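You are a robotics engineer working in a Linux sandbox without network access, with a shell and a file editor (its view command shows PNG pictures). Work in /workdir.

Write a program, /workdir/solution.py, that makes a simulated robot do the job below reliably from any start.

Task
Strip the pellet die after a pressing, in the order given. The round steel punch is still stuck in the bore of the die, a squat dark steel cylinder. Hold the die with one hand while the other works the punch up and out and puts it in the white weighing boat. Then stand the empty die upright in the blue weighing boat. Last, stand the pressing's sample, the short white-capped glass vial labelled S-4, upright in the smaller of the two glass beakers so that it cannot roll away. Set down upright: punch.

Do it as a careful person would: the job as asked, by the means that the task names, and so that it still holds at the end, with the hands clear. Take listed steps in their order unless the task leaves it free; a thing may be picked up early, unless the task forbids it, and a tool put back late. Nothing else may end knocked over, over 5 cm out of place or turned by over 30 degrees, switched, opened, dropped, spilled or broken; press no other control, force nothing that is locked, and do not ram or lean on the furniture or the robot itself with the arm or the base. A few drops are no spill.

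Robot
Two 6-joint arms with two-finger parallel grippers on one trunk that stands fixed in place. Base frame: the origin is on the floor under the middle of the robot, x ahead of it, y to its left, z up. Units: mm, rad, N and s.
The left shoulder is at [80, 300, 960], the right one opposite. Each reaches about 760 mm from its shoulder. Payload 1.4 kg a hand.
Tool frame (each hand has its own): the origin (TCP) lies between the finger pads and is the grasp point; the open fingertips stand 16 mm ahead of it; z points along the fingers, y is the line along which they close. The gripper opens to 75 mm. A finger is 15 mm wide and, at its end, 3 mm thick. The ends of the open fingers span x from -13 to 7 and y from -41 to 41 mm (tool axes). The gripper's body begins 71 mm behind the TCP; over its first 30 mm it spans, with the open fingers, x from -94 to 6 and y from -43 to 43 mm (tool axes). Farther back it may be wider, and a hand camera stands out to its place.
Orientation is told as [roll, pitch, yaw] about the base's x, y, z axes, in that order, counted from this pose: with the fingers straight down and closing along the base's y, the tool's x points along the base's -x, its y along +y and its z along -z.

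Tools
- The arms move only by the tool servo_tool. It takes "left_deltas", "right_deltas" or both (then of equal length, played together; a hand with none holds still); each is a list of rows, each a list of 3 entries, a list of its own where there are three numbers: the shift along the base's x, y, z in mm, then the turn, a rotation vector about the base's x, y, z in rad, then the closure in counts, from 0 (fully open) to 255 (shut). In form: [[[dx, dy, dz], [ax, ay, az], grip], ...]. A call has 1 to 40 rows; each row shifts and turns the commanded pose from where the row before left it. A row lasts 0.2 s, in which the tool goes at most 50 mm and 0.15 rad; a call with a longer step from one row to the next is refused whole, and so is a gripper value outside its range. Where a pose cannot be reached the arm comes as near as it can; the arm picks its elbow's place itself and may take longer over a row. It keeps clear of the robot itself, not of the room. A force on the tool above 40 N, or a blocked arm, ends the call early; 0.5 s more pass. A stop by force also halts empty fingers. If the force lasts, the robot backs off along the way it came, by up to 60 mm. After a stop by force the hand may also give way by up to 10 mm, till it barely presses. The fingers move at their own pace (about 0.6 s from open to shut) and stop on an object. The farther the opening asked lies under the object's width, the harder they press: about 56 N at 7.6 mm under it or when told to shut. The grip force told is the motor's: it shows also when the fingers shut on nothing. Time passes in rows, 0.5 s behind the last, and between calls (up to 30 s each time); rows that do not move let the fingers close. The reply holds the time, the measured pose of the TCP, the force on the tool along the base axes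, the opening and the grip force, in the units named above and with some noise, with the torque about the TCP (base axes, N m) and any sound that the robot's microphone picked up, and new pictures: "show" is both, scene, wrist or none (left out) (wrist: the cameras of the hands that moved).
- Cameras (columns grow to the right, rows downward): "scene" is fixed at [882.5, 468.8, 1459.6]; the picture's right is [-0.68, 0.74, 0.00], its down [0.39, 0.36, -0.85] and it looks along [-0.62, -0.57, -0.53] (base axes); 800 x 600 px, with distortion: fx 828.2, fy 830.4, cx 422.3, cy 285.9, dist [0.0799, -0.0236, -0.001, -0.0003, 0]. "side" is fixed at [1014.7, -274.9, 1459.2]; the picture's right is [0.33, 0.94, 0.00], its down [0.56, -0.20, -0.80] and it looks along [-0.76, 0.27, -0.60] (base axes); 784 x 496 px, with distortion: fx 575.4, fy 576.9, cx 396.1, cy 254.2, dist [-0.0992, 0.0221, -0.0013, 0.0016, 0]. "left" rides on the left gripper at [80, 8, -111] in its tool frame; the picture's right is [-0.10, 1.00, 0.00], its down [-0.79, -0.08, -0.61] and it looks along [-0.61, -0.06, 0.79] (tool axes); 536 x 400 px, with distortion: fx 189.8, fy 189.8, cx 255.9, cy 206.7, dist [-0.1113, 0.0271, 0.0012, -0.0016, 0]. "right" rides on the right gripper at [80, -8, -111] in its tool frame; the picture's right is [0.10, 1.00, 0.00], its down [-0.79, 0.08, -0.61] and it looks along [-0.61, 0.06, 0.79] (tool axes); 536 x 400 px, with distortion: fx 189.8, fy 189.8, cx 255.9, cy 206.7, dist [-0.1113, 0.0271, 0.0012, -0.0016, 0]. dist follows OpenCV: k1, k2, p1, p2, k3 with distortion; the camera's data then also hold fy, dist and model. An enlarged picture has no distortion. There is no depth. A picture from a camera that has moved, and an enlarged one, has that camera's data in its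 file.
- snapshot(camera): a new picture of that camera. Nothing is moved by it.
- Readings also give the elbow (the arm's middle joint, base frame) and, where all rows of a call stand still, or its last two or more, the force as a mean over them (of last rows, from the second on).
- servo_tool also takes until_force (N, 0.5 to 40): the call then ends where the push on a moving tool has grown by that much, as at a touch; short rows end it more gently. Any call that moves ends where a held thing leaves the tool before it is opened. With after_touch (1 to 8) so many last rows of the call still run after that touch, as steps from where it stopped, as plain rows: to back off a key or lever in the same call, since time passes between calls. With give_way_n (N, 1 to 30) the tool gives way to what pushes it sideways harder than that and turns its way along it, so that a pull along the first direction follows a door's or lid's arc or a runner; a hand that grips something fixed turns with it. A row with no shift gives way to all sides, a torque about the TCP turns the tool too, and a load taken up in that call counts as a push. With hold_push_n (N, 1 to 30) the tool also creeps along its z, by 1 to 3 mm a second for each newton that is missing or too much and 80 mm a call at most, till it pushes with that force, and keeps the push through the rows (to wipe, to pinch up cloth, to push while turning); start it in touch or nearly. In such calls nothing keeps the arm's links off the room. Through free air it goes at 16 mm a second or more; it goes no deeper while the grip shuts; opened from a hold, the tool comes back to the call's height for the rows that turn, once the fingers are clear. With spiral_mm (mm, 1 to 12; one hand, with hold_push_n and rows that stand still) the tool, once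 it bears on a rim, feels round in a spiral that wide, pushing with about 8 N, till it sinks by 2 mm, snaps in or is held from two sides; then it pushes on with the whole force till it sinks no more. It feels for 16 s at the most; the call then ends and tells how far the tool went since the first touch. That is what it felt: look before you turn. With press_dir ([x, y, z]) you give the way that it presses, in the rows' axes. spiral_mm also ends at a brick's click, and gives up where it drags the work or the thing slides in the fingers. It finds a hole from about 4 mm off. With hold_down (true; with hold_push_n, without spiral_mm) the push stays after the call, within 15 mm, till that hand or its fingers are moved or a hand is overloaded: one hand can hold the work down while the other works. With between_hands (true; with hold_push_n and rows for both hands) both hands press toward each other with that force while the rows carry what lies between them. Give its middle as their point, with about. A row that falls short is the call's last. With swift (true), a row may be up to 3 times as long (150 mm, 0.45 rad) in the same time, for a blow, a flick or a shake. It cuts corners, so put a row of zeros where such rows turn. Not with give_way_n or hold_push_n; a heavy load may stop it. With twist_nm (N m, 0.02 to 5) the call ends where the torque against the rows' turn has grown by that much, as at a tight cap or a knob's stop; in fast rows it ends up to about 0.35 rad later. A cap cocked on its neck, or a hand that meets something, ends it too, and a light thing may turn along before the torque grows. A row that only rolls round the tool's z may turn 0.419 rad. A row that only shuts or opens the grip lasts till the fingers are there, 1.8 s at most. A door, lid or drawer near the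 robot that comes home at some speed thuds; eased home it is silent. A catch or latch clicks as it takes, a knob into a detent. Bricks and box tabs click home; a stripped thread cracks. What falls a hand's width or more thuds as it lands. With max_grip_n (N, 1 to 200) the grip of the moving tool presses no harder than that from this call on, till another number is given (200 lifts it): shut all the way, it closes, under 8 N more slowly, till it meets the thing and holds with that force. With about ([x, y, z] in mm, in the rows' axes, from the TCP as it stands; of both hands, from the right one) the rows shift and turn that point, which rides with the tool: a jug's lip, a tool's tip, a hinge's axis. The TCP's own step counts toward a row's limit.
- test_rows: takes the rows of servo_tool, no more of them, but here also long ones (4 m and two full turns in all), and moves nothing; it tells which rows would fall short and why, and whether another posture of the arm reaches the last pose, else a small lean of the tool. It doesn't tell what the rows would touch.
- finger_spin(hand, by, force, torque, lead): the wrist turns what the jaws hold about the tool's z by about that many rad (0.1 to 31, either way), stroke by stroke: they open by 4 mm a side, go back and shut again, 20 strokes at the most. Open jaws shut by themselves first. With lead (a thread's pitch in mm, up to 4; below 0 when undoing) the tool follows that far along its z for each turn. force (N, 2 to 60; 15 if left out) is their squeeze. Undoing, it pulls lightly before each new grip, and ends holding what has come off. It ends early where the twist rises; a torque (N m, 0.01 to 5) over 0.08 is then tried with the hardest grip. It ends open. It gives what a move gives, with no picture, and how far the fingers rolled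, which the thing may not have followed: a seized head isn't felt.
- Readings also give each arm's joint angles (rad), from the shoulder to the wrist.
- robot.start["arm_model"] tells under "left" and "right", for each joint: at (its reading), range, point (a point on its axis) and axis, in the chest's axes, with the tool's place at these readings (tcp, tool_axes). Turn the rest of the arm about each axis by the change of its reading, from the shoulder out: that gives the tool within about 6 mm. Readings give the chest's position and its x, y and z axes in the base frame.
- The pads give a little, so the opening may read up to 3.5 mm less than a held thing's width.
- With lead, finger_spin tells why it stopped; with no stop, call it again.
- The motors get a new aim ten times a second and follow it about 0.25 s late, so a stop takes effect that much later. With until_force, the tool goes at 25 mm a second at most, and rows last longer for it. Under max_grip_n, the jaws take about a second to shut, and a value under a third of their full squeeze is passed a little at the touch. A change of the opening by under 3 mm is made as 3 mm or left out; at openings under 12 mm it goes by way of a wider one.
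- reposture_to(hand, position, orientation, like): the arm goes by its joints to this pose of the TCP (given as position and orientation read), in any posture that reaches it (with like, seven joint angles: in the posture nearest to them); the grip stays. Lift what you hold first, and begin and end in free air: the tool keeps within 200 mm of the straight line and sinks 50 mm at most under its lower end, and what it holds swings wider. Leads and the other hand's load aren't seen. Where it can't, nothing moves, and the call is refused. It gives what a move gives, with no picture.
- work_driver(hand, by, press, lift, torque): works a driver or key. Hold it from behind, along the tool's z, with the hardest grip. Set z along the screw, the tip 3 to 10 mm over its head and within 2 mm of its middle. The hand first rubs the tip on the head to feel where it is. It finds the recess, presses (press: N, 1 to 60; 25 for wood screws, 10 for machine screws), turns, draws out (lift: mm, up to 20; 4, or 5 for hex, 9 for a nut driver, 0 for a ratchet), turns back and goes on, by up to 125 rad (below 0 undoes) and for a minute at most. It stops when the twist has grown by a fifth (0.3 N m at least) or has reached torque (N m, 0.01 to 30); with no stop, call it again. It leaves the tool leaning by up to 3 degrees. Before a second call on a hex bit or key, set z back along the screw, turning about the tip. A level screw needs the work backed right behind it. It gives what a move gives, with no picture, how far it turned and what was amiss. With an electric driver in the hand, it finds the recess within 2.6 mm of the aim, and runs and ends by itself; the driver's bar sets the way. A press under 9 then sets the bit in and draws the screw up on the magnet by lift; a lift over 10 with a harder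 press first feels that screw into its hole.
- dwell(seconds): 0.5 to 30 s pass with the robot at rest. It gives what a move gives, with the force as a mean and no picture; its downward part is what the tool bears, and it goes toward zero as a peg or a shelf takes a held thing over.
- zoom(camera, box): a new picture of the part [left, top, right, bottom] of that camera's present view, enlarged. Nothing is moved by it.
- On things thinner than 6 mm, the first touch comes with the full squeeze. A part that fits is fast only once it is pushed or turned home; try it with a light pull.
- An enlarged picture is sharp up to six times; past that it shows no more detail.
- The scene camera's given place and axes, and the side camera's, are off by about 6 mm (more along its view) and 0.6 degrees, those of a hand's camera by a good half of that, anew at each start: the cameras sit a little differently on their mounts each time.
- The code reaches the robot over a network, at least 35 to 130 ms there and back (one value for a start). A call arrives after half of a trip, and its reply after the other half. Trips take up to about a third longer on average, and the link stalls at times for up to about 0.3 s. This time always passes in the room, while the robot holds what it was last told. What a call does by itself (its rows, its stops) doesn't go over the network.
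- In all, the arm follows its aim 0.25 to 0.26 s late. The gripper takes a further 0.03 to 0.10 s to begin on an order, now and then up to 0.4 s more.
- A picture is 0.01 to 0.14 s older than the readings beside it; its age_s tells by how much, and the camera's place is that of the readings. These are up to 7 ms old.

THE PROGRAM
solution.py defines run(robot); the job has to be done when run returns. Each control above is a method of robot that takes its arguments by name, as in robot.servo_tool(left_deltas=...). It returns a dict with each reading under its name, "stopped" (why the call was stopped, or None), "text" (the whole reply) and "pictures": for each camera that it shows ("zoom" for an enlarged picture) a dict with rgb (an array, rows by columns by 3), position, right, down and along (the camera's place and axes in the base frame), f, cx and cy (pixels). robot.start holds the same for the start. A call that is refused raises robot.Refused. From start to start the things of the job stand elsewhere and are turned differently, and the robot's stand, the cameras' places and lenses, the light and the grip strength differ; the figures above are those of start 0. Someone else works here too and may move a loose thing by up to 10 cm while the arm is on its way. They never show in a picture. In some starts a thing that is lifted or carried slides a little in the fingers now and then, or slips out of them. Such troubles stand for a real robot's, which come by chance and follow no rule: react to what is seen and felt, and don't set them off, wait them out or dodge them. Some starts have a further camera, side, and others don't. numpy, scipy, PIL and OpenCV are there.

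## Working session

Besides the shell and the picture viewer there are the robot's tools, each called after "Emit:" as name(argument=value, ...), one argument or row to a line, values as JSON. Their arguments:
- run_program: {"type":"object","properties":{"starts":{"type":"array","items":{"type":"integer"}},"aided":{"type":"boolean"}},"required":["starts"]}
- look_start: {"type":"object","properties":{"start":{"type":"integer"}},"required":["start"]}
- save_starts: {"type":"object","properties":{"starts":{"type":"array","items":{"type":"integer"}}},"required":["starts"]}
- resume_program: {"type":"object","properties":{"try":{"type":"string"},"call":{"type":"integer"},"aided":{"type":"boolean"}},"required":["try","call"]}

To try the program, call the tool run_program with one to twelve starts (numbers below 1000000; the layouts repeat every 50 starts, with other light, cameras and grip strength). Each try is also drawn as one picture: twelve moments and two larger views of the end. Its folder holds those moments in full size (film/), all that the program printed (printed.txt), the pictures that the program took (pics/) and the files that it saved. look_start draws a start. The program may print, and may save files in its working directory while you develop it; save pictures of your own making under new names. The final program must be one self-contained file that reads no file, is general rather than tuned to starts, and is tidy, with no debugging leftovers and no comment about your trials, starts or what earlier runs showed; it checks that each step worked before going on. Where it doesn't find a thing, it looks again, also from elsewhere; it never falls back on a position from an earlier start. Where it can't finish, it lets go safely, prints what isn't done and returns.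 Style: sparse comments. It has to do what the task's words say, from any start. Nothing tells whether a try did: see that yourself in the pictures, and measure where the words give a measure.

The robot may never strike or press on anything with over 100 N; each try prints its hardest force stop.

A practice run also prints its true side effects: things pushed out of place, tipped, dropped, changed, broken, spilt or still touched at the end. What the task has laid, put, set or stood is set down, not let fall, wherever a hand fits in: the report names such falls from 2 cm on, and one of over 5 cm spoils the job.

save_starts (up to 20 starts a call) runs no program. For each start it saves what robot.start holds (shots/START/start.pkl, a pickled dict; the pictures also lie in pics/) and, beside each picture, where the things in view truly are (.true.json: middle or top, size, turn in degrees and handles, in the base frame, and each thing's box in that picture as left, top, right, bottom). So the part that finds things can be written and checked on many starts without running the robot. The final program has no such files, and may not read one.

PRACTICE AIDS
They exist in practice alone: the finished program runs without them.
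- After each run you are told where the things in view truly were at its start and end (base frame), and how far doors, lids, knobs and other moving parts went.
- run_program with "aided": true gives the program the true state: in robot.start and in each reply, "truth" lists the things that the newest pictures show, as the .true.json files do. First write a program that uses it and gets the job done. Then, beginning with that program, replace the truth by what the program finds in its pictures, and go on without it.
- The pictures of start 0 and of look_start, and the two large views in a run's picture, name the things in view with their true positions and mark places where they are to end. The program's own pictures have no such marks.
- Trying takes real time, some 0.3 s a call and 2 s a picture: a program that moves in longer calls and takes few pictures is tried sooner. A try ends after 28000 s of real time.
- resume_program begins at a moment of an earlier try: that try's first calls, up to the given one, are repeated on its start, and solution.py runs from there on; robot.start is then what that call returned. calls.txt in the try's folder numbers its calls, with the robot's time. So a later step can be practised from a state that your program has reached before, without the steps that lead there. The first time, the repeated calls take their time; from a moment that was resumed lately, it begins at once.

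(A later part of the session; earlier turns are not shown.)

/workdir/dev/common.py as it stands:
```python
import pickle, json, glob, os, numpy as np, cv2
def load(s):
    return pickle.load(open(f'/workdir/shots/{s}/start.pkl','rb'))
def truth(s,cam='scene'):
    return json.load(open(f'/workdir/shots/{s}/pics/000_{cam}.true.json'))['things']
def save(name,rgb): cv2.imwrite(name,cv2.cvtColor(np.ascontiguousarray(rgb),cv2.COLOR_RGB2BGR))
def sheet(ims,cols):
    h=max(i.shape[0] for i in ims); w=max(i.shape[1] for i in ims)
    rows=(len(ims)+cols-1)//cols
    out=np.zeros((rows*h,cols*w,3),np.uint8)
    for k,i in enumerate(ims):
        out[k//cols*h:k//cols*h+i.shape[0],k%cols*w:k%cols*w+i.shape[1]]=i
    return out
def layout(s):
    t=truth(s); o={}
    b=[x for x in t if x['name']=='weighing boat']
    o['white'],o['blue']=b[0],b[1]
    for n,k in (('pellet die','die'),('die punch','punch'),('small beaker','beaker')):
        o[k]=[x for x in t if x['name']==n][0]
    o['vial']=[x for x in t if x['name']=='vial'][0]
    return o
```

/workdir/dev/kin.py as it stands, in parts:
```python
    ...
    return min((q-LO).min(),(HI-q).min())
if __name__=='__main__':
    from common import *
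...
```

View /workdir/dev/a.png

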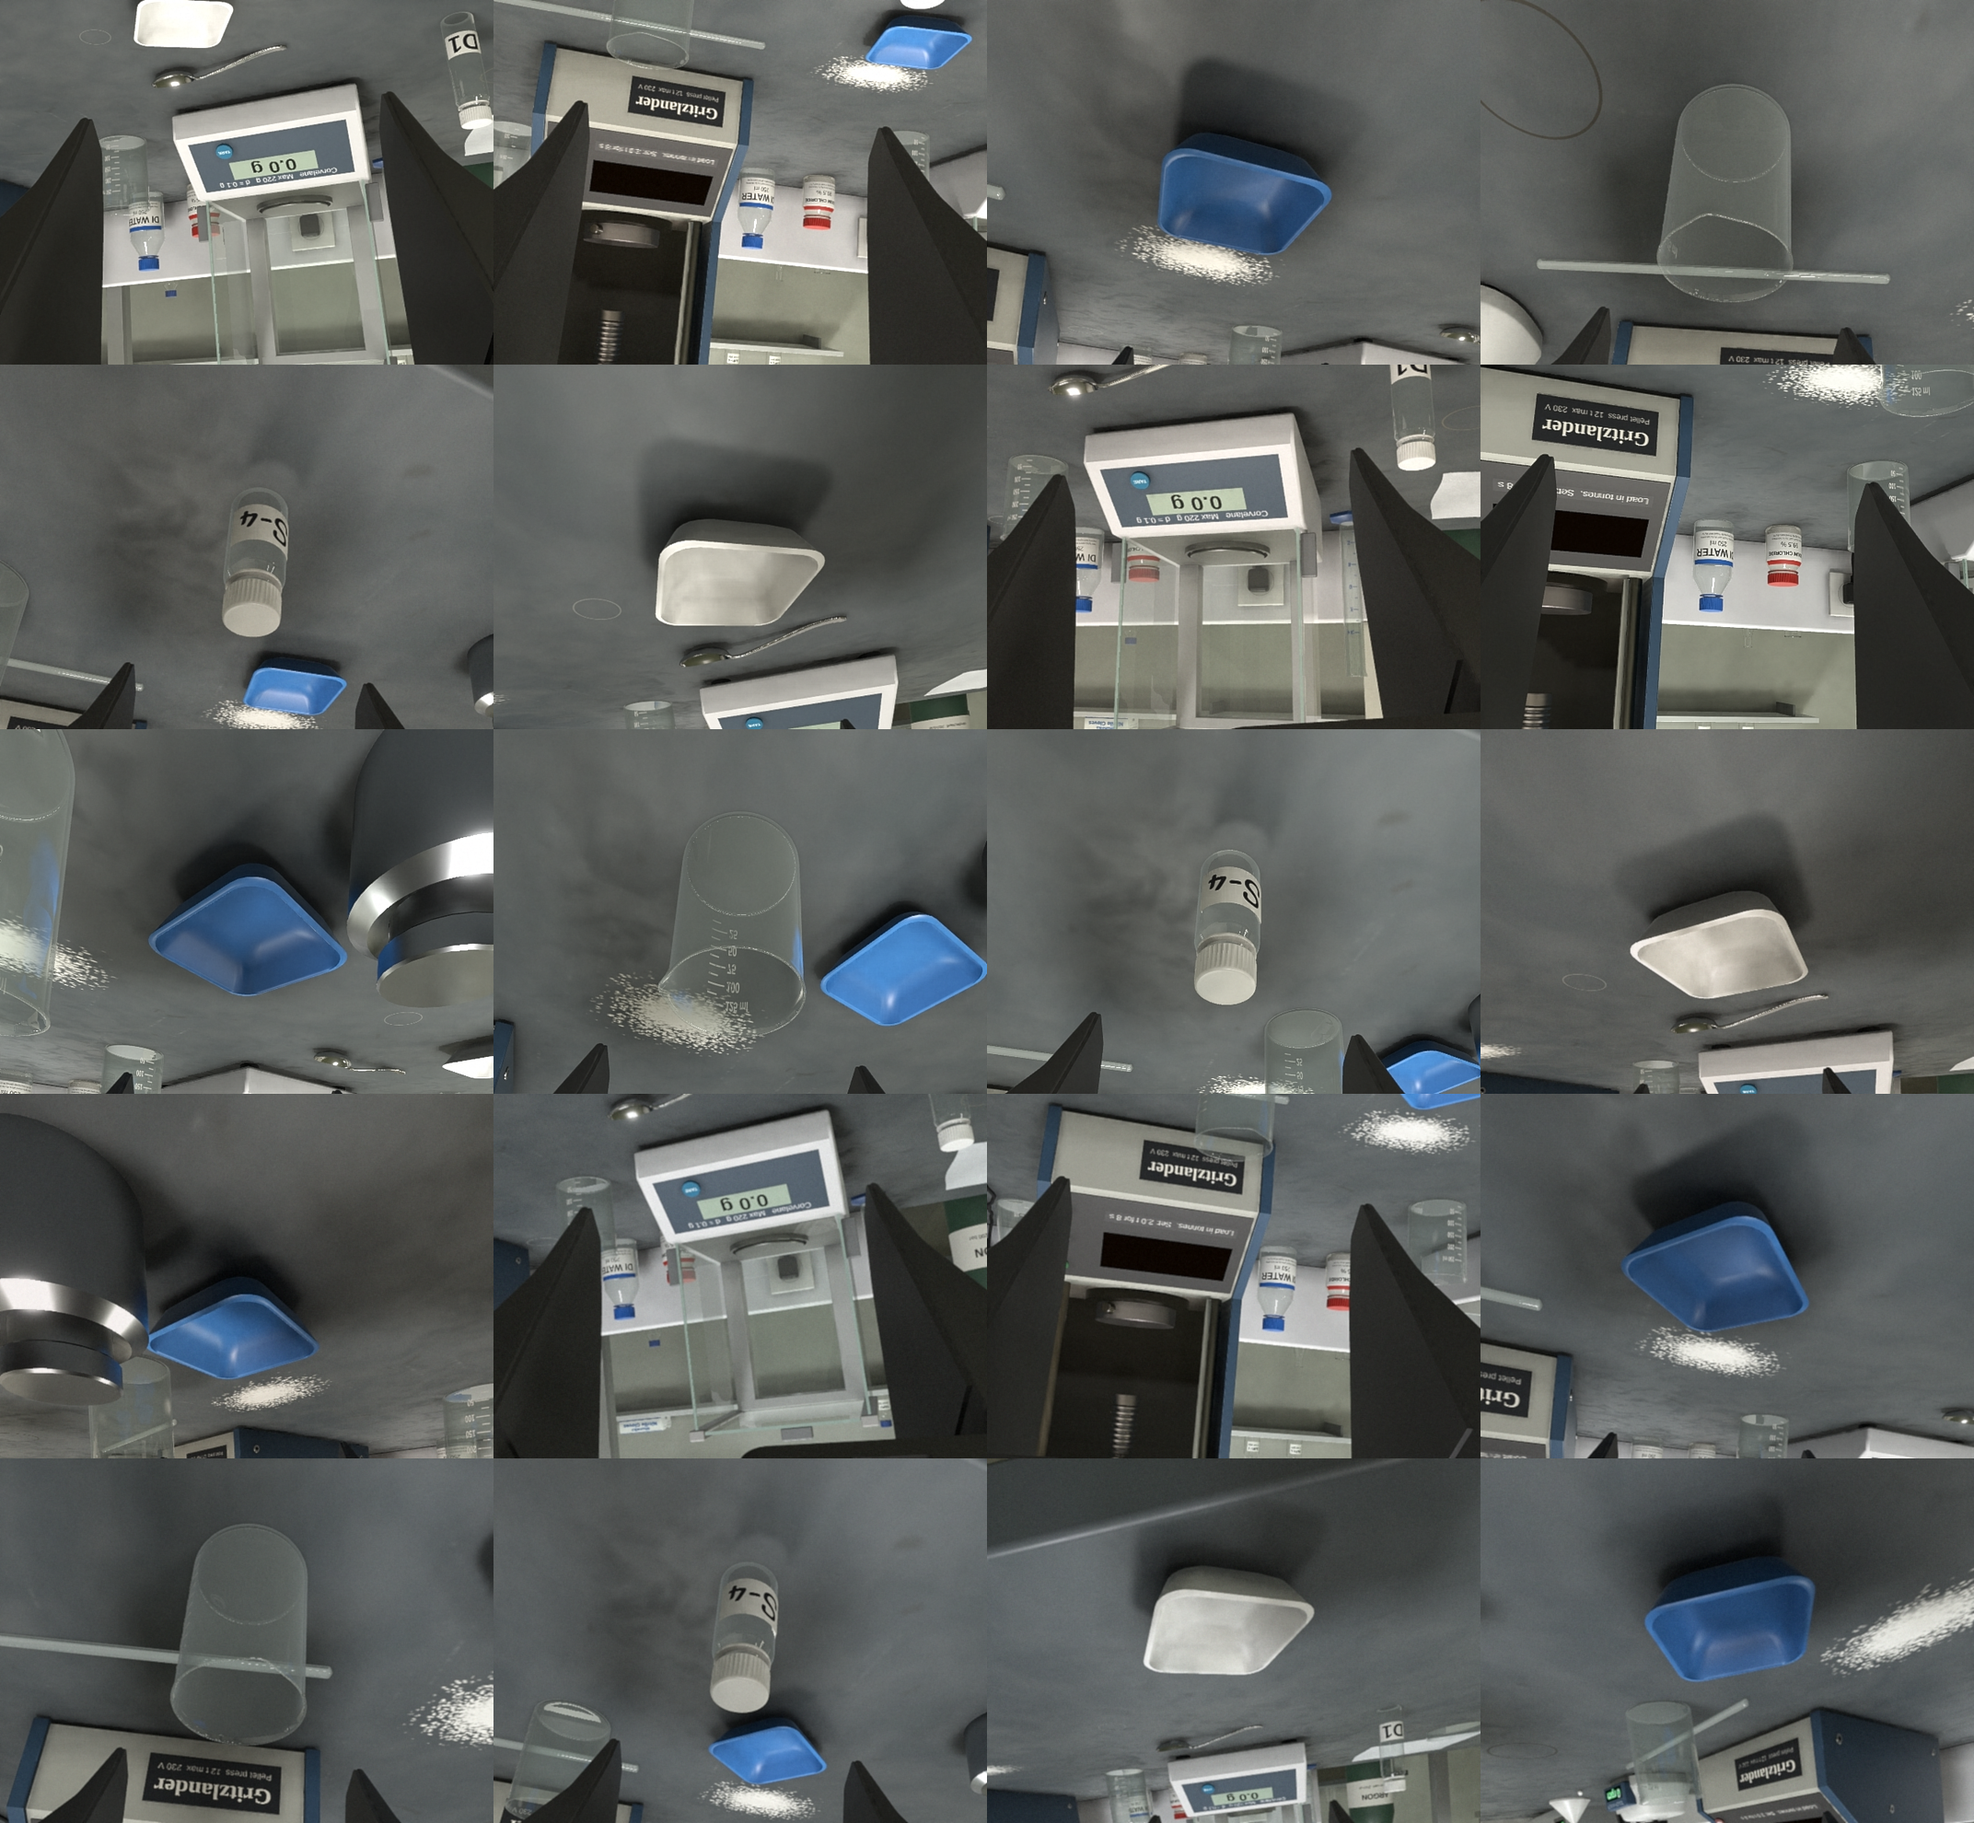

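View /workdir/dev/b.png

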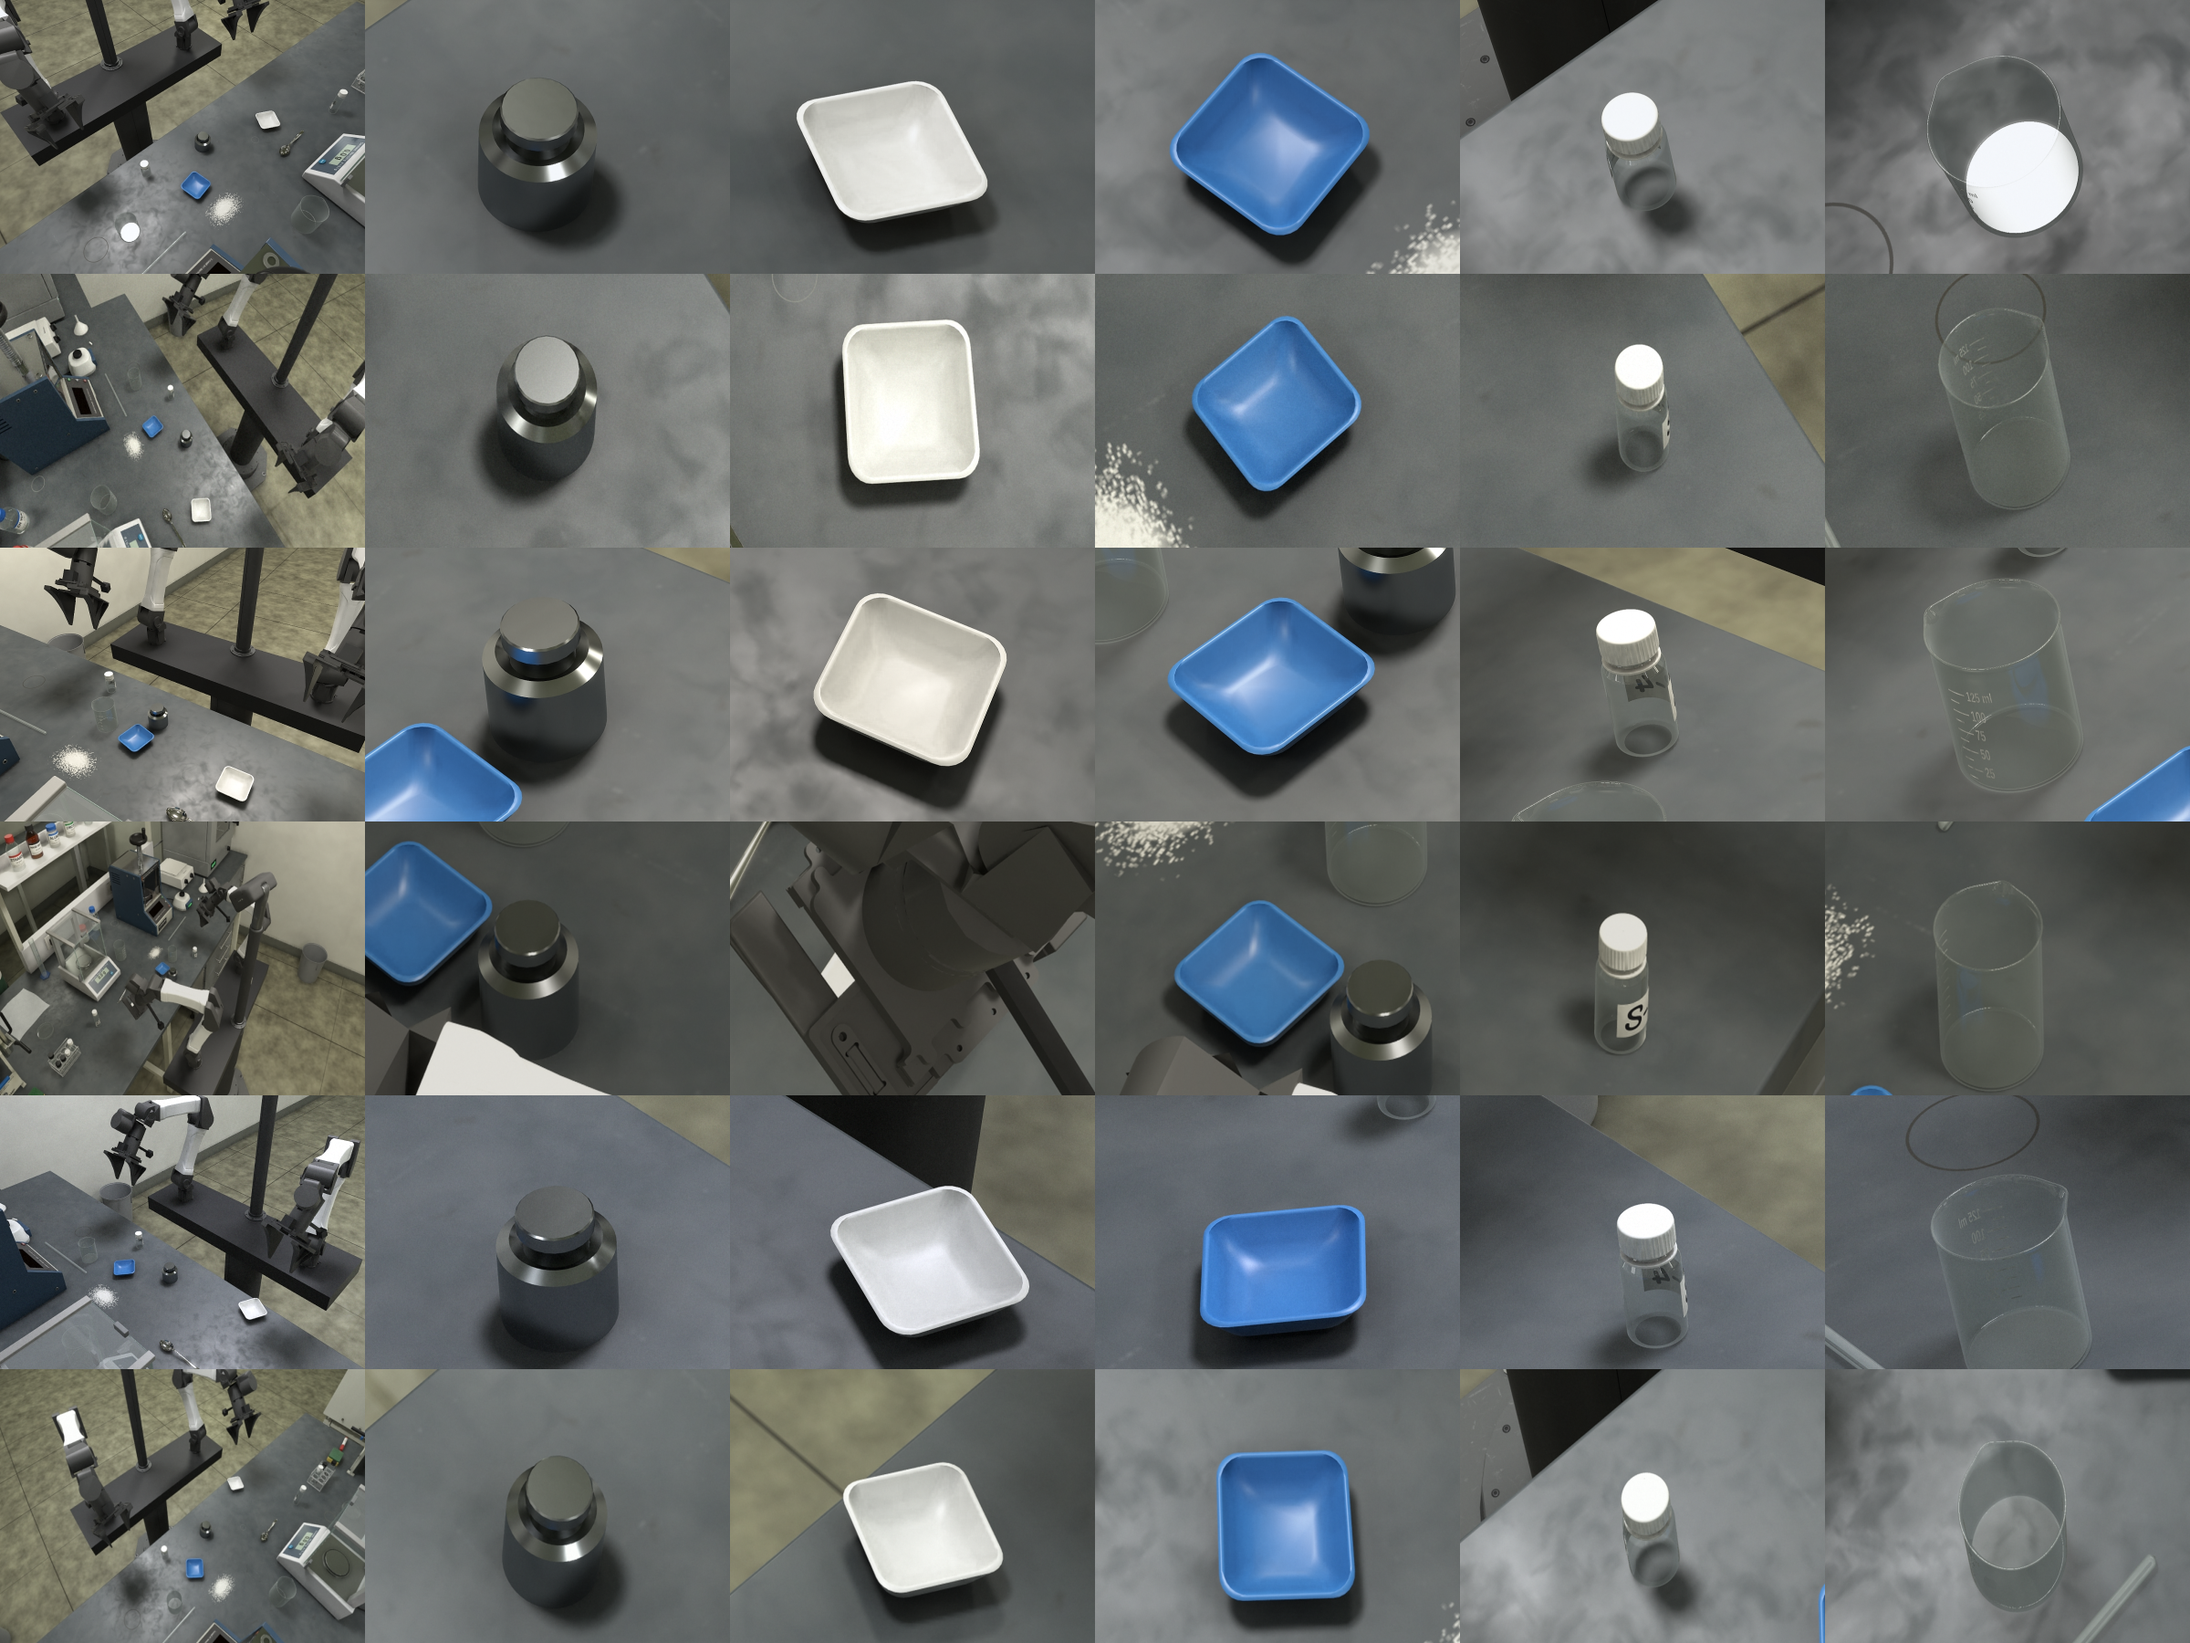

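```bash
cd /workdir/dev; cat > vis.py <<'E'
from functools import cached_property
import cv2
import numpy as np
from scipy.spatial.transform import Rotation

BENCH = 860.0
UP = np.array([0.0, 0.0, 1.0])


def turn(vector):
    return Rotation.from_rotvec(vector).as_matrix()


def turn_of(matrix):
    return Rotation.from_matrix(matrix).as_rotvec()


def unit(v):
    return v / np.maximum(np.linalg.norm(v, axis=-1, keepdims=True), 1e-9)


class Lathe:
    """A thing of revolution: profile and rings are (radius, height) pairs."""

    def __init__(self, profile, rings, opaque_from=0.0):
        self.profile = np.array(profile, float)
        self.rings = rings
        self.opaque_from = opaque_from
        self.radius, self.height = self.profile.max(0)
        self.yaws = [0.0]

    def outline(self, eye, pitch=1.5):
        bearing, distance = np.arctan2(eye[1], eye[0]), np.hypot(eye[0], eye[1])
        points, tangents, self.tags = [], [], []
        for r, z in self.rings:
            a = bearing + np.linspace(0, 2 * np.pi, int(2 * np.pi * r / pitch), endpoint=False)
            points.append(np.c_[r * np.cos(a), r * np.sin(a), np.full_like(a, z)])
            tangents.append(np.c_[-np.sin(a), np.cos(a), 0 * a]); self.tags += [f'ring{r},{z}'] * len(a)
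        for (r0, z0), (r1, z1) in zip(self.profile, self.profile[1:]):
            if z1 - z0 < 3:
                continue
            slope = (r1 - r0) / (z1 - z0)
            grazing = (r0 + slope * (eye[2] - z0)) / max(distance, 1e-6)
            if abs(grazing) > 0.95:
                continue
            z = np.arange(z0 + pitch / 2, z1, pitch * 0.7)
            r = r0 + slope * (z - z0)
            for a in bearing + np.array([1, -1]) * np.arccos(grazing):
                points.append(np.c_[r * np.cos(a), r * np.sin(a), z])
                tangents.append(np.tile([slope * np.cos(a), slope * np.sin(a), 1], (len(z), 1))); self.tags += [f'side{r0},{z0}'] * len(z)
        points, tangents = np.vstack(points), np.vstack(tangents)
        seen = ~self.hides(points, eye); self.tags = np.array(self.tags)[seen]
        return points[seen], tangents[seen]

    def hides(self, points, eye):
        steps = np.arange(1.0, 70.0, 1.5)[None, :, None]
        q = points[:, None] + steps * unit(eye - points)[:, None]
        wall = np.interp(q[..., 2], self.profile[:, 1], self.profile[:, 0], left=0, right=0)
        return ((np.hypot(q[..., 0], q[..., 1]) < wall - 0.15) & (q[..., 2] > self.opaque_from)).any(1)


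class Boat:
    """A square weighing boat, known by the two edges of its rim."""
    radius, height = 45.0, 20.0
    yaws = np.radians(np.arange(0, 90, 6))
    edges = ((35.0, 11.0, 19.7), (32.5, 9.0, 19.8))

    def outline(self, eye, pitch=1.5):
        points, tangents, self.tags = [], [], []
        for half, corner, z in self.edges:
            flat = half - corner
            y = np.arange(-flat, flat, pitch)
            a = np.arange(0, np.pi / 2, pitch / corner)
            p = np.r_[np.c_[np.full_like(y, half), y], flat + corner * np.c_[np.cos(a), np.sin(a)]]
            t = np.r_[np.tile([0, 1], (len(y), 1)), np.c_[-np.sin(a), np.cos(a)]]
            for k in range(4):
                quarter = turn(UP * k * np.pi / 2)
                points.append(np.c_[p, np.full(len(p), z)] @ quarter.T)
                tangents.append(np.c_[t, np.zeros(len(t))] @ quarter.T); self.tags += [f'flat{half}'] * len(y) + [f'corner{half}'] * len(a)
        self.tags = np.array(self.tags)
        return np.vstack(points), np.vstack(tangents)


LOADED = Lathe([(26, 0), (26, 34), (20, 40), (14.5, 40.01), (14.5, 49), (17, 49.01), (17, 58), (16, 59)],
               [(26, 0), (26, 34), (20, 40), (17, 49.01), (17, 58), (16, 59)])
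VIAL = Lathe([(13.5, 1), (13.5, 43), (10, 47), (10, 51), (12, 51.01), (12, 62), (11, 63)],
             [(13, 0.5), (12, 51.01), (11.6, 62.6)], opaque_from=51)
BEAKER = Lathe([(27, 1), (27, 72)], [(26.5, 0.5), (25.5, 2), (28, 75.5)], opaque_from=99)
BOAT = Boat()


class View:
    """A picture with its camera and its edges."""

    def __init__(self, picture):
        self.rgb = picture["rgb"]
        self.eye = np.array(picture["position"], float)
        self.axes = np.array([picture["right"], picture["down"], picture["along"]], float)
        self.focal = np.array([picture["f"], picture.get("fy", picture["f"])])
        self.centre = np.array([picture["cx"], picture["cy"]])
        self.dist = picture.get("dist")
        self.size = np.array(self.rgb.shape[1::-1])

    def project(self, points):
        q = (points - self.eye) @ self.axes.T
        xy = q[..., :2] / np.maximum(q[..., 2:], 1.0)
        if self.dist is not None:
            k1, k2, p1, p2, _ = self.dist
            x, y = np.clip(xy[..., 0], -3, 3), np.clip(xy[..., 1], -3, 3)
            r2 = x * x + y * y
            gain = 1 + k1 * np.minimum(r2, 3) + k2 * np.minimum(r2, 3) ** 2
            xy = np.stack([x * gain + 2 * p1 * x * y + p2 * (r2 + 2 * x * x),
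                           y * gain + 2 * p2 * x * y + p1 * (r2 + 2 * y * y)], -1)
        return xy * self.focal + self.centre

    def scale(self, point):
        """Pixels per millimetre at that point."""
        return self.focal[0] / max((point - self.eye) @ self.axes[2], 20.0)

    def shows(self, uv, margin=3):
        return ((uv >= margin) & (uv < self.size - 1 - margin)).all(-1)

    @cached_property
    def gradient(self):
        image = cv2.GaussianBlur(np.log(self.rgb.astype(np.float32) + 40), (0, 0), 0.9)
        return [cv2.Sobel(image, cv2.CV_32F, 1 - k, k, scale=1 / 8) for k in (0, 1)]

    @cached_property
    def noise(self):
        gx, gy = self.gradient
        return float(np.sqrt(np.percentile((gx * gx + gy * gy).sum(2), 35))) + 5e-4

    @cached_property
    def field(self):
        """Edge direction as a doubled angle, of length near 1 on any clear edge."""
        gx, gy = self.gradient
        xx, yy, xy = ((a * b).sum(2) for a, b in ((gx, gx), (gy, gy), (gx, gy)))
        return np.dstack([xx - yy, 2 * xy]) / (xx + yy + (3 * self.noise) ** 2)[..., None]

    def trace(self, points, tangents):
        """Picture places and unit normals of outline points."""
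        uv = self.project(points)
        t = unit(self.project(points + 0.1 * tangents) - uv)
        return uv, np.stack([-t[..., 1], t[..., 0]], -1)

    def nearest_edges(self, uv, normal, width):
        """Offset along each normal of the likeliest edge, and how clear it is."""
        step = max(0.5, width / 6)
        offsets = np.arange(-15, 16) * step
        along = normal[:, ::-1] * [1, -1]
        line = uv[:, None] + offsets[None, :, None] * normal[:, None]
        across = beside = 0
        for shift in (-1.5, 0, 1.5):
            grid = (line + shift * along[:, None]).astype(np.float32)
            gx, gy = (cv2.remap(g, grid, None, cv2.INTER_LINEAR) for g in self.gradient)
            across = across + (gx * normal[:, None, :1] + gy * normal[:, None, 1:]) / 3
            beside = beside + (gx * along[:, None, :1] + gy * along[:, None, 1:]) / 3
        g, b = np.linalg.norm(across, axis=2), np.linalg.norm(beside, axis=2)
        clear = (g * g / (g * g + 10 * b * b + (2.5 * self.noise) ** 2))[:, 1:-1]
        before, here, after = g[:, :-2], g[:, 1:-1], g[:, 2:]
        peak = (here >= before) & (here > after)
        rank = peak * clear * here ** 0.25 * np.exp(-0.5 * (offsets[1:-1] / width) ** 2)
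        pick = np.arange(len(uv)), rank.argmax(1)
        bend = np.minimum(before[pick] - 2 * here[pick] + after[pick], -1e-9)
        fine = np.clip(0.5 * (before[pick] - after[pick]) / bend, -0.5, 0.5)
        return offsets[1:-1][pick[1]] + fine * step, (peak * clear)[pick]


class Sighting:
    def __init__(self, pos, rot, score=0.0):
        self.pos, self.rot, self.score = np.array(pos, float), rot, score


def refine(view, shape, seed, prior, spread, start=2.5):
    """Fit the shape's outline to the picture's edges; spread holds the prior's six deviations."""
    pos, rot = seed.pos.copy(), seed.rot.copy()
    px = view.scale(pos)
    stiffness = np.diag(1 / np.square(spread))
    last = max(0.9, 0.35 * px)
    for width in np.r_[np.geomspace(max(start * px, 1.5 * last), last, 7), last, last]:
        local, tangents = shape.outline(rot.T @ (view.eye - pos))
        arm = local @ rot.T
        uv, normal = view.trace(pos + arm, tangents @ rot.T)
        seen = view.shows(uv)
        if seen.sum() < 20:
            return Sighting(pos, rot)
        arm, uv, normal = arm[seen], uv[seen], normal[seen]
        offset, clear = view.nearest_edges(uv, normal, width)
        slope = np.stack([((view.project(pos + arm + 0.1 * e) - uv) * normal).sum(1) * 10 for e in np.eye(3)], 1)
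        jacobian = np.c_[slope, np.cross(arm, slope)]
        lag = np.r_[prior.pos - pos, turn_of(prior.rot @ rot.T)]
        step = np.zeros(6)
        for _ in range(4):
            weight = clear / (1 + ((offset - jacobian @ step) / (0.7 * width)) ** 2) ** 2
            weighted = jacobian.T * weight * 0.3 / width ** 2
            step = np.linalg.solve(weighted @ jacobian + stiffness, weighted @ offset + stiffness @ lag)
        pos, rot = pos + step[:3], turn(step[3:]) @ rot
    fits = clear * np.exp(-0.5 * ((offset - jacobian @ step) / last) ** 2)
    out = Sighting(pos, rot, fits.sum() / max(len(fits), 0.75 * len(local)))
    out.dbg = (uv + normal * (jacobian @ step)[:, None], normal, offset - jacobian @ step, clear, shape.tags[seen], px, np.sqrt(np.diag(np.linalg.inv(weighted @ jacobian + stiffness))))
    return out


def sweep(view, shape, places, rot, blur, yaws=None):
    """How well the outline matches at each place, best over the yaws; the places lie close together."""
    middle = places.mean(0)
    px = view.scale(middle)
    key = round(max(0.7, blur * px), 1)
    cache = view.__dict__.setdefault("blurred", {})
    if key not in cache:
        cache[key] = cv2.GaussianBlur(view.field, (0, 0), key)
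    best, best_yaw = np.full(len(places), -1.0), np.zeros(len(places))
    spots = view.project(places)
    for yaw in shape.yaws if yaws is None else yaws:
        turned = rot @ turn(UP * yaw)
        local, tangents = shape.outline(turned.T @ (view.eye - middle), pitch=3.5)
        uv, n = view.trace(middle + local @ turned.T, tangents @ turned.T)
        grid = (spots[:, None] + uv - view.project(middle)).astype(np.float32)
        found = cv2.remap(cache[key], grid, None, cv2.INTER_LINEAR)
        score = found.reshape(len(places), -1) @ np.c_[n[:, 0] ** 2 - n[:, 1] ** 2, 2 * n[:, 0] * n[:, 1]].ravel() / len(uv)
        best_yaw[score > best] = yaw
        best = np.maximum(best, score)
    return best, best_yaw


def peaks(places, scores, count, apart):
    order, chosen = np.argsort(-scores)[:4000], []
    while len(order) and len(chosen) < count:
        chosen.append(order[0])
        order = order[np.linalg.norm(places[order] - places[order[0]], axis=1) > apart]
    return chosen


def search(view, shape, prior, spread, reach, depths=(0,), yaws=None, count=4):
    """Find the shape within reach (mm, across the line of sight) of the prior."""
    ray = unit(prior.pos - view.eye)
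    side = unit(np.cross(ray, view.axes[1]))
    steps = np.arange(-reach, reach + 0.1, 1.5)
    a, b = (m.reshape(-1, 1) for m in np.meshgrid(steps, steps))
    sheet = a * side + b * np.cross(ray, side)
    places = [prior.pos + sheet + d * ray for d in depths]
    scores, yaw = map(np.concatenate, zip(*(sweep(view, shape, p, prior.rot, 0.8, yaws) for p in places)))
    places = np.vstack(places)
    found = []
    for k in peaks(places, scores, count, 5):
        seed = Sighting(places[k], prior.rot @ turn(UP * yaw[k]))
        found.append(refine(view, shape, seed, Sighting(prior.pos, seed.rot), spread))
    return max(found, key=lambda s: s.score)
E
cat > calib.py <<'E'
from common import *
from vis import *
import sys, collections, time
np.set_printoptions(precision=2,suppress=True,linewidth=200)
def draw(view,s):
    im=view.rgb.copy()
    if hasattr(s,'dbg'):
        uv,n,off,clear=s.dbg[:4]
        for p,o,c in zip(uv,off,clear):
            cv2.circle(im,tuple((p*16).astype(int).tolist()),14,(0,255,0) if abs(o)<1.2 and c>.4 else (255,0,0),-1,cv2.LINE_AA,4)
    cv2.putText(im,f'{s.score:.2f}',(5,25),0,.8,(255,255,0),2)
    return im
SH={'die':LOADED,'white':BOAT,'blue':BOAT,'vial':VIAL,'beaker':BEAKER}
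if __name__=='__main__':
    res=collections.defaultdict(list); ims=[]
    for s in (1,3,11,17):
        o=layout(s)
        for e in pickle.load(open(f'/workdir/runs/005_start{s}/log.pkl','rb')):
            if e['tag'] not in SH: continue
            if s==17 and e['tag']=='beaker': continue
            v=View(e['pic']); sh=SH[e['tag']]; t0=time.time()
            pr=Sighting(o[e['tag']]['centre'][:2]+[860],turn(UP*np.radians(o[e['tag']]['yaw'])) if sh is BOAT else np.eye(3))
            hand=e['cam'] in('left','right')
            r=search(v,sh,pr,[15,15,15,.06,.06,.1] if hand else [8,8,8,.01,.01,.02],30,depths=(-12,0,12) if hand else (0,),yaws=[0])
            if hand:
                print(s,e['cam'],e['tag'],f'{r.score:.2f}',r.pos-pr.pos,np.degrees(turn_of(r.rot@pr.rot.T)),'sd',r.dbg[6]*[1,1,1,57,57,57],f'{time.time()-t0:.1f}s')
                ims.append(draw(v,r))
            if r.score>.3:
                uv,n,off,clear,tags,px,_=r.dbg
                c=v.project(r.pos+UP*sh.height/2)
                for t in set(tags):
                    m=(tags==t); cc=uv[m].mean(0) if not t.startswith('ring') else v.project(r.pos+UP*float(t.split(',')[1]))
                    if not t.startswith(('ring','side')): cc=v.project(r.pos+UP*20)
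                    sg=np.sign(((uv[m]-cc)*n[m]).sum(1)); up=unit(v.project(r.pos+UP)-v.project(r.pos))
                    ok=(clear[m]>.4)&(abs(off[m])<px)
                    if ok.sum()>5: res[(e['tag'] if sh is not BOAT else 'boat',t,hand)].append((np.median((off[m]*sg)[ok])/px,np.mean((off[m]*(n[m]@up))[ok])/px,ok.mean()))
    for k in sorted(res): print(k,'out,up,frac',np.mean(res[k],0))
    save('a.png',sheet(ims[:16],4))
E
python3 calib.py
```

```text
1 right die 0.47 [-4.74  4.57  4.23] [1.75 0.73 0.01] sd [0.23 0.19 0.31 0.27 0.35 5.69] 0.2s
1 right blue 0.64 [-2.22  1.47  2.99] [ 1.55 -0.09 -0.29] sd [0.48 0.22 0.26 0.29 0.19 0.3 ] 0.1s
1 right beaker 0.63 [-2.93  1.86  6.7 ] [ 1.01  0.15 -0.  ] sd [0.22 0.1  0.22 0.12 0.18 5.7 ] 0.2s
1 right vial 0.66 [-4.18  3.5   6.97] [ 1.65 -1.13 -0.01] sd [0.52 0.21 0.59 0.28 0.44 5.69] 0.1s
1 left white 0.66 [-0.06 -6.65  8.6 ] [-2.86 -2.    0.92] sd [0.55 0.15 0.25 0.22 0.21 0.3 ] 0.1s
1 left die 0.45 [-5.23 -5.06  9.49] [-2.53  0.48  0.  ] sd [0.13 0.31 0.21 0.39 0.35 5.68] 0.2s
3 right die 0.40 [-6.5   0.09 11.01] [-0.34  0.84  0.  ] sd [0.28 0.27 0.3  0.32 0.32 5.7 ] 0.2s
3 right blue 0.70 [-5.59 -1.11  9.86] [ 1.81 -2.   -1.25] sd [0.58 0.41 0.36 0.2  0.22 0.3 ] 0.1s
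3 right beaker 0.61 [-5.94 -3.32 13.49] [ 0.02 -1.09 -0.02] sd [0.21 0.13 0.27 0.18 0.14 5.7 ] 0.2s
3 right vial 0.67 [-8.02 -4.92 14.38] [-0.06 -3.14 -0.  ] sd [0.48 0.16 0.54 0.39 0.41 5.68] 0.1s
3 left white 0.57 [-1.03  0.13 12.91] [ 1.12 -3.25  0.97] sd [0.74 0.25 0.32 0.27 0.2  0.36] 0.1s
3 left die 0.43 [ 6.19 -9.45  2.45] [ 0.13 -4.42  0.02] sd [0.15 0.33 0.26 0.6  0.25 5.65] 0.2s
3 left blue 0.61 [  1.26 -12.11  16.52] [-1.   -4.19  2.  ] sd [0.86 0.89 0.46 0.28 0.2  0.4 ] 0.1s
11 right die 0.43 [-2.99 -3.62 -4.61] [-1.56  3.3   0.01] sd [0.28 0.22 0.31 0.46 0.36 5.67] 0.2s
11 right blue 0.63 [-8.05 -5.04 -1.55] [-0.82  0.99  1.51] sd [0.66 0.27 0.42 0.16 0.28 0.28] 0.1s
11 right beaker 0.59 [-6.33 -1.34  0.73] [1.14 1.35 0.  ] sd [0.23 0.1  0.24 0.19 0.19 5.69] 0.2s
11 right vial 0.67 [-7.6  -0.5   1.27] [ 1.35 -0.3  -0.  ] sd [0.53 0.2  0.63 0.26 0.42 5.7 ] 0.1s
11 left white 0.54 [ -0.46  -7.36 -13.11] [-1.08  2.85  0.16] sd [0.64 0.14 0.35 0.23 0.24 0.36] 0.1s
11 left die 0.41 [-10.16  -0.64  -5.94] [ 1.89  5.13 -0.  ] sd [0.15 0.38 0.24 0.66 0.32 5.63] 0.2s
11 left blue 0.59 [  1.98   2.72 -12.02] [0.42 2.63 1.69] sd [0.38 0.4  0.29 0.25 0.23 0.34] 0.1s
17 right die 0.44 [-2.65  4.7   3.8 ] [1.7  3.65 0.  ] sd [0.29 0.25 0.29 0.45 0.36 5.66] 0.2s
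17 right vial 0.69 [-2.18  2.14  5.25] [ 3.43 -1.11 -0.01] sd [0.52 0.21 0.61 0.27 0.54 5.67] 0.1s
17 left white 0.56 [  0.17   8.76 -20.71] [ 1.38  4.03 -0.1 ] sd [0.89 0.17 0.52 0.18 0.29 0.38] 0.1s
17 left die 0.33 [ 4.23  8.9  -7.87] [ 0.39  2.49 -0.  ] sd [0.14 0.52 0.33 0.53 0.29 5.69] 0.2s
17 left blue 0.63 [  0.68  11.91 -17.89] [3.65 2.71 0.83] sd [0.6  0.27 0.39 0.18 0.22 0.35] 0.1s
('beaker', np.str_('ring25.5,2'), False) out,up,frac [-0.01 -0.04  0.83]
('beaker', np.str_('ring25.5,2'), True) out,up,frac [-0.25 -0.09  0.85]
('beaker', np.str_('ring26.5,0.5'), False) out,up,frac [ 0.01 -0.01  0.85]
('beaker', np.str_('ring26.5,0.5'), True) out,up,frac [-0.1   0.06  0.83]
('beaker', np.str_('ring28,75.5'), False) out,up,frac [-0.02  0.01  0.92]
('beaker', np.str_('ring28,75.5'), True) out,up,frac [-0.01 -0.02  0.81]
('beaker', np.str_('side27.0,1.0'), False) out,up,frac [ 0.11 -0.01  0.96]
('beaker', np.str_('side27.0,1.0'), True) out,up,frac [ 0.06 -0.01  0.96]
('boat', np.str_('corner32.5'), False) out,up,frac [-0.11  0.    0.91]
('boat', np.str_('corner32.5'), True) out,up,frac [-0.11  0.04  0.77]
('boat', np.str_('corner35.0'), False) out,up,frac [-0.31  0.01  1.  ]
('boat', np.str_('corner35.0'), True) out,up,frac [-0.2  -0.1   0.78]
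('boat', np.str_('flat32.5'), False) out,up,frac [-0.02  0.01  0.97]
('boat', np.str_('flat32.5'), True) out,up,frac [-0.1   0.08  0.93]
('boat', np.str_('flat35.0'), False) out,up,frac [0.03 0.01 1.  ]
('boat', np.str_('flat35.0'), True) out,up,frac [ 0.06 -0.06  0.92]
('die', np.str_('ring16,59'), False) out,up,frac [ 0.11 -0.04  0.91]
('die', np.str_('ring16,59'), True) out,up,frac [ 0.   -0.03  0.57]
('die', np.str_('ring17,49.01'), False) out,up,frac [-0.42  0.23  0.58]
('die', np.str_('ring17,49.01'), True) out,up,frac [-0.19  0.04  0.55]
('die', np.str_('ring17,58'), False) out,up,frac [-0.05  0.04  0.94]
('die', np.str_('ring17,58'), True) out,up,frac [-0.04  0.04  0.64]
('die', np.str_('ring20,40'), False) out,up,frac [-0.2  0.1  0.3]
('die', np.str_('ring20,40'), True) out,up,frac [-0.27 -0.05  0.39]
('die', np.str_('ring26,0'), False) out,up,frac [ 0.02 -0.03  0.9 ]
('die', np.str_('ring26,0'), True) out,up,frac [ 0.06 -0.1   0.92]
('die', np.str_('ring26,34'), False) out,up,frac [ 0.18 -0.01  0.31]
('die', np.str_('ring26,34'), True) out,up,frac [ 0.15 -0.03  0.27]
('die', np.str_('side14.5,40.01'), True) out,up,frac [-0.25 -0.    0.97]
('die', np.str_('side17.0,49.01'), False) out,up,frac [-0.17  0.    0.84]
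('die', np.str_('side17.0,49.01'), True) out,up,frac [-0.13 -0.    0.7 ]
('die', np.str_('side26.0,0.0'), False) out,up,frac [-0.05  0.    0.87]
('die', np.str_('side26.0,0.0'), True) out,up,frac [-0.06 -0.    0.91]
('die', np.str_('side26.0,34.0'), True) out,up,frac [-0.19 -0.27  0.5 ]
('vial', np.str_('ring11.6,62.6'), False) out,up,frac [0.37 0.07 0.91]
('vial', np.str_('ring11.6,62.6'), True) out,up,frac [-0.01 -0.    0.97]
('vial', np.str_('ring12,51.01'), False) out,up,frac [ 0.05 -0.04  0.86]
('vial', np.str_('ring12,51.01'), True) out,up,frac [-0.12  0.09  0.88]
('vial', np.str_('ring13,0.5'), False) out,up,frac [-0.04 -0.02  0.8 ]
('vial', np.str_('ring13,0.5'), True) out,up,frac [0.08 0.   0.57]
('vial', np.str_('side12.0,51.01'), False) out,up,frac [ 0.06 -0.    0.84]
('vial', np.str_('side12.0,51.01'), True) out,up,frac [ 0.14 -0.01  1.  ]
('vial', np.str_('side13.5,1.0'), False) out,up,frac [ 0.   -0.    0.92]
('vial', np.str_('side13.5,1.0'), True) out,up,frac [ 0.02 -0.    0.99]
```

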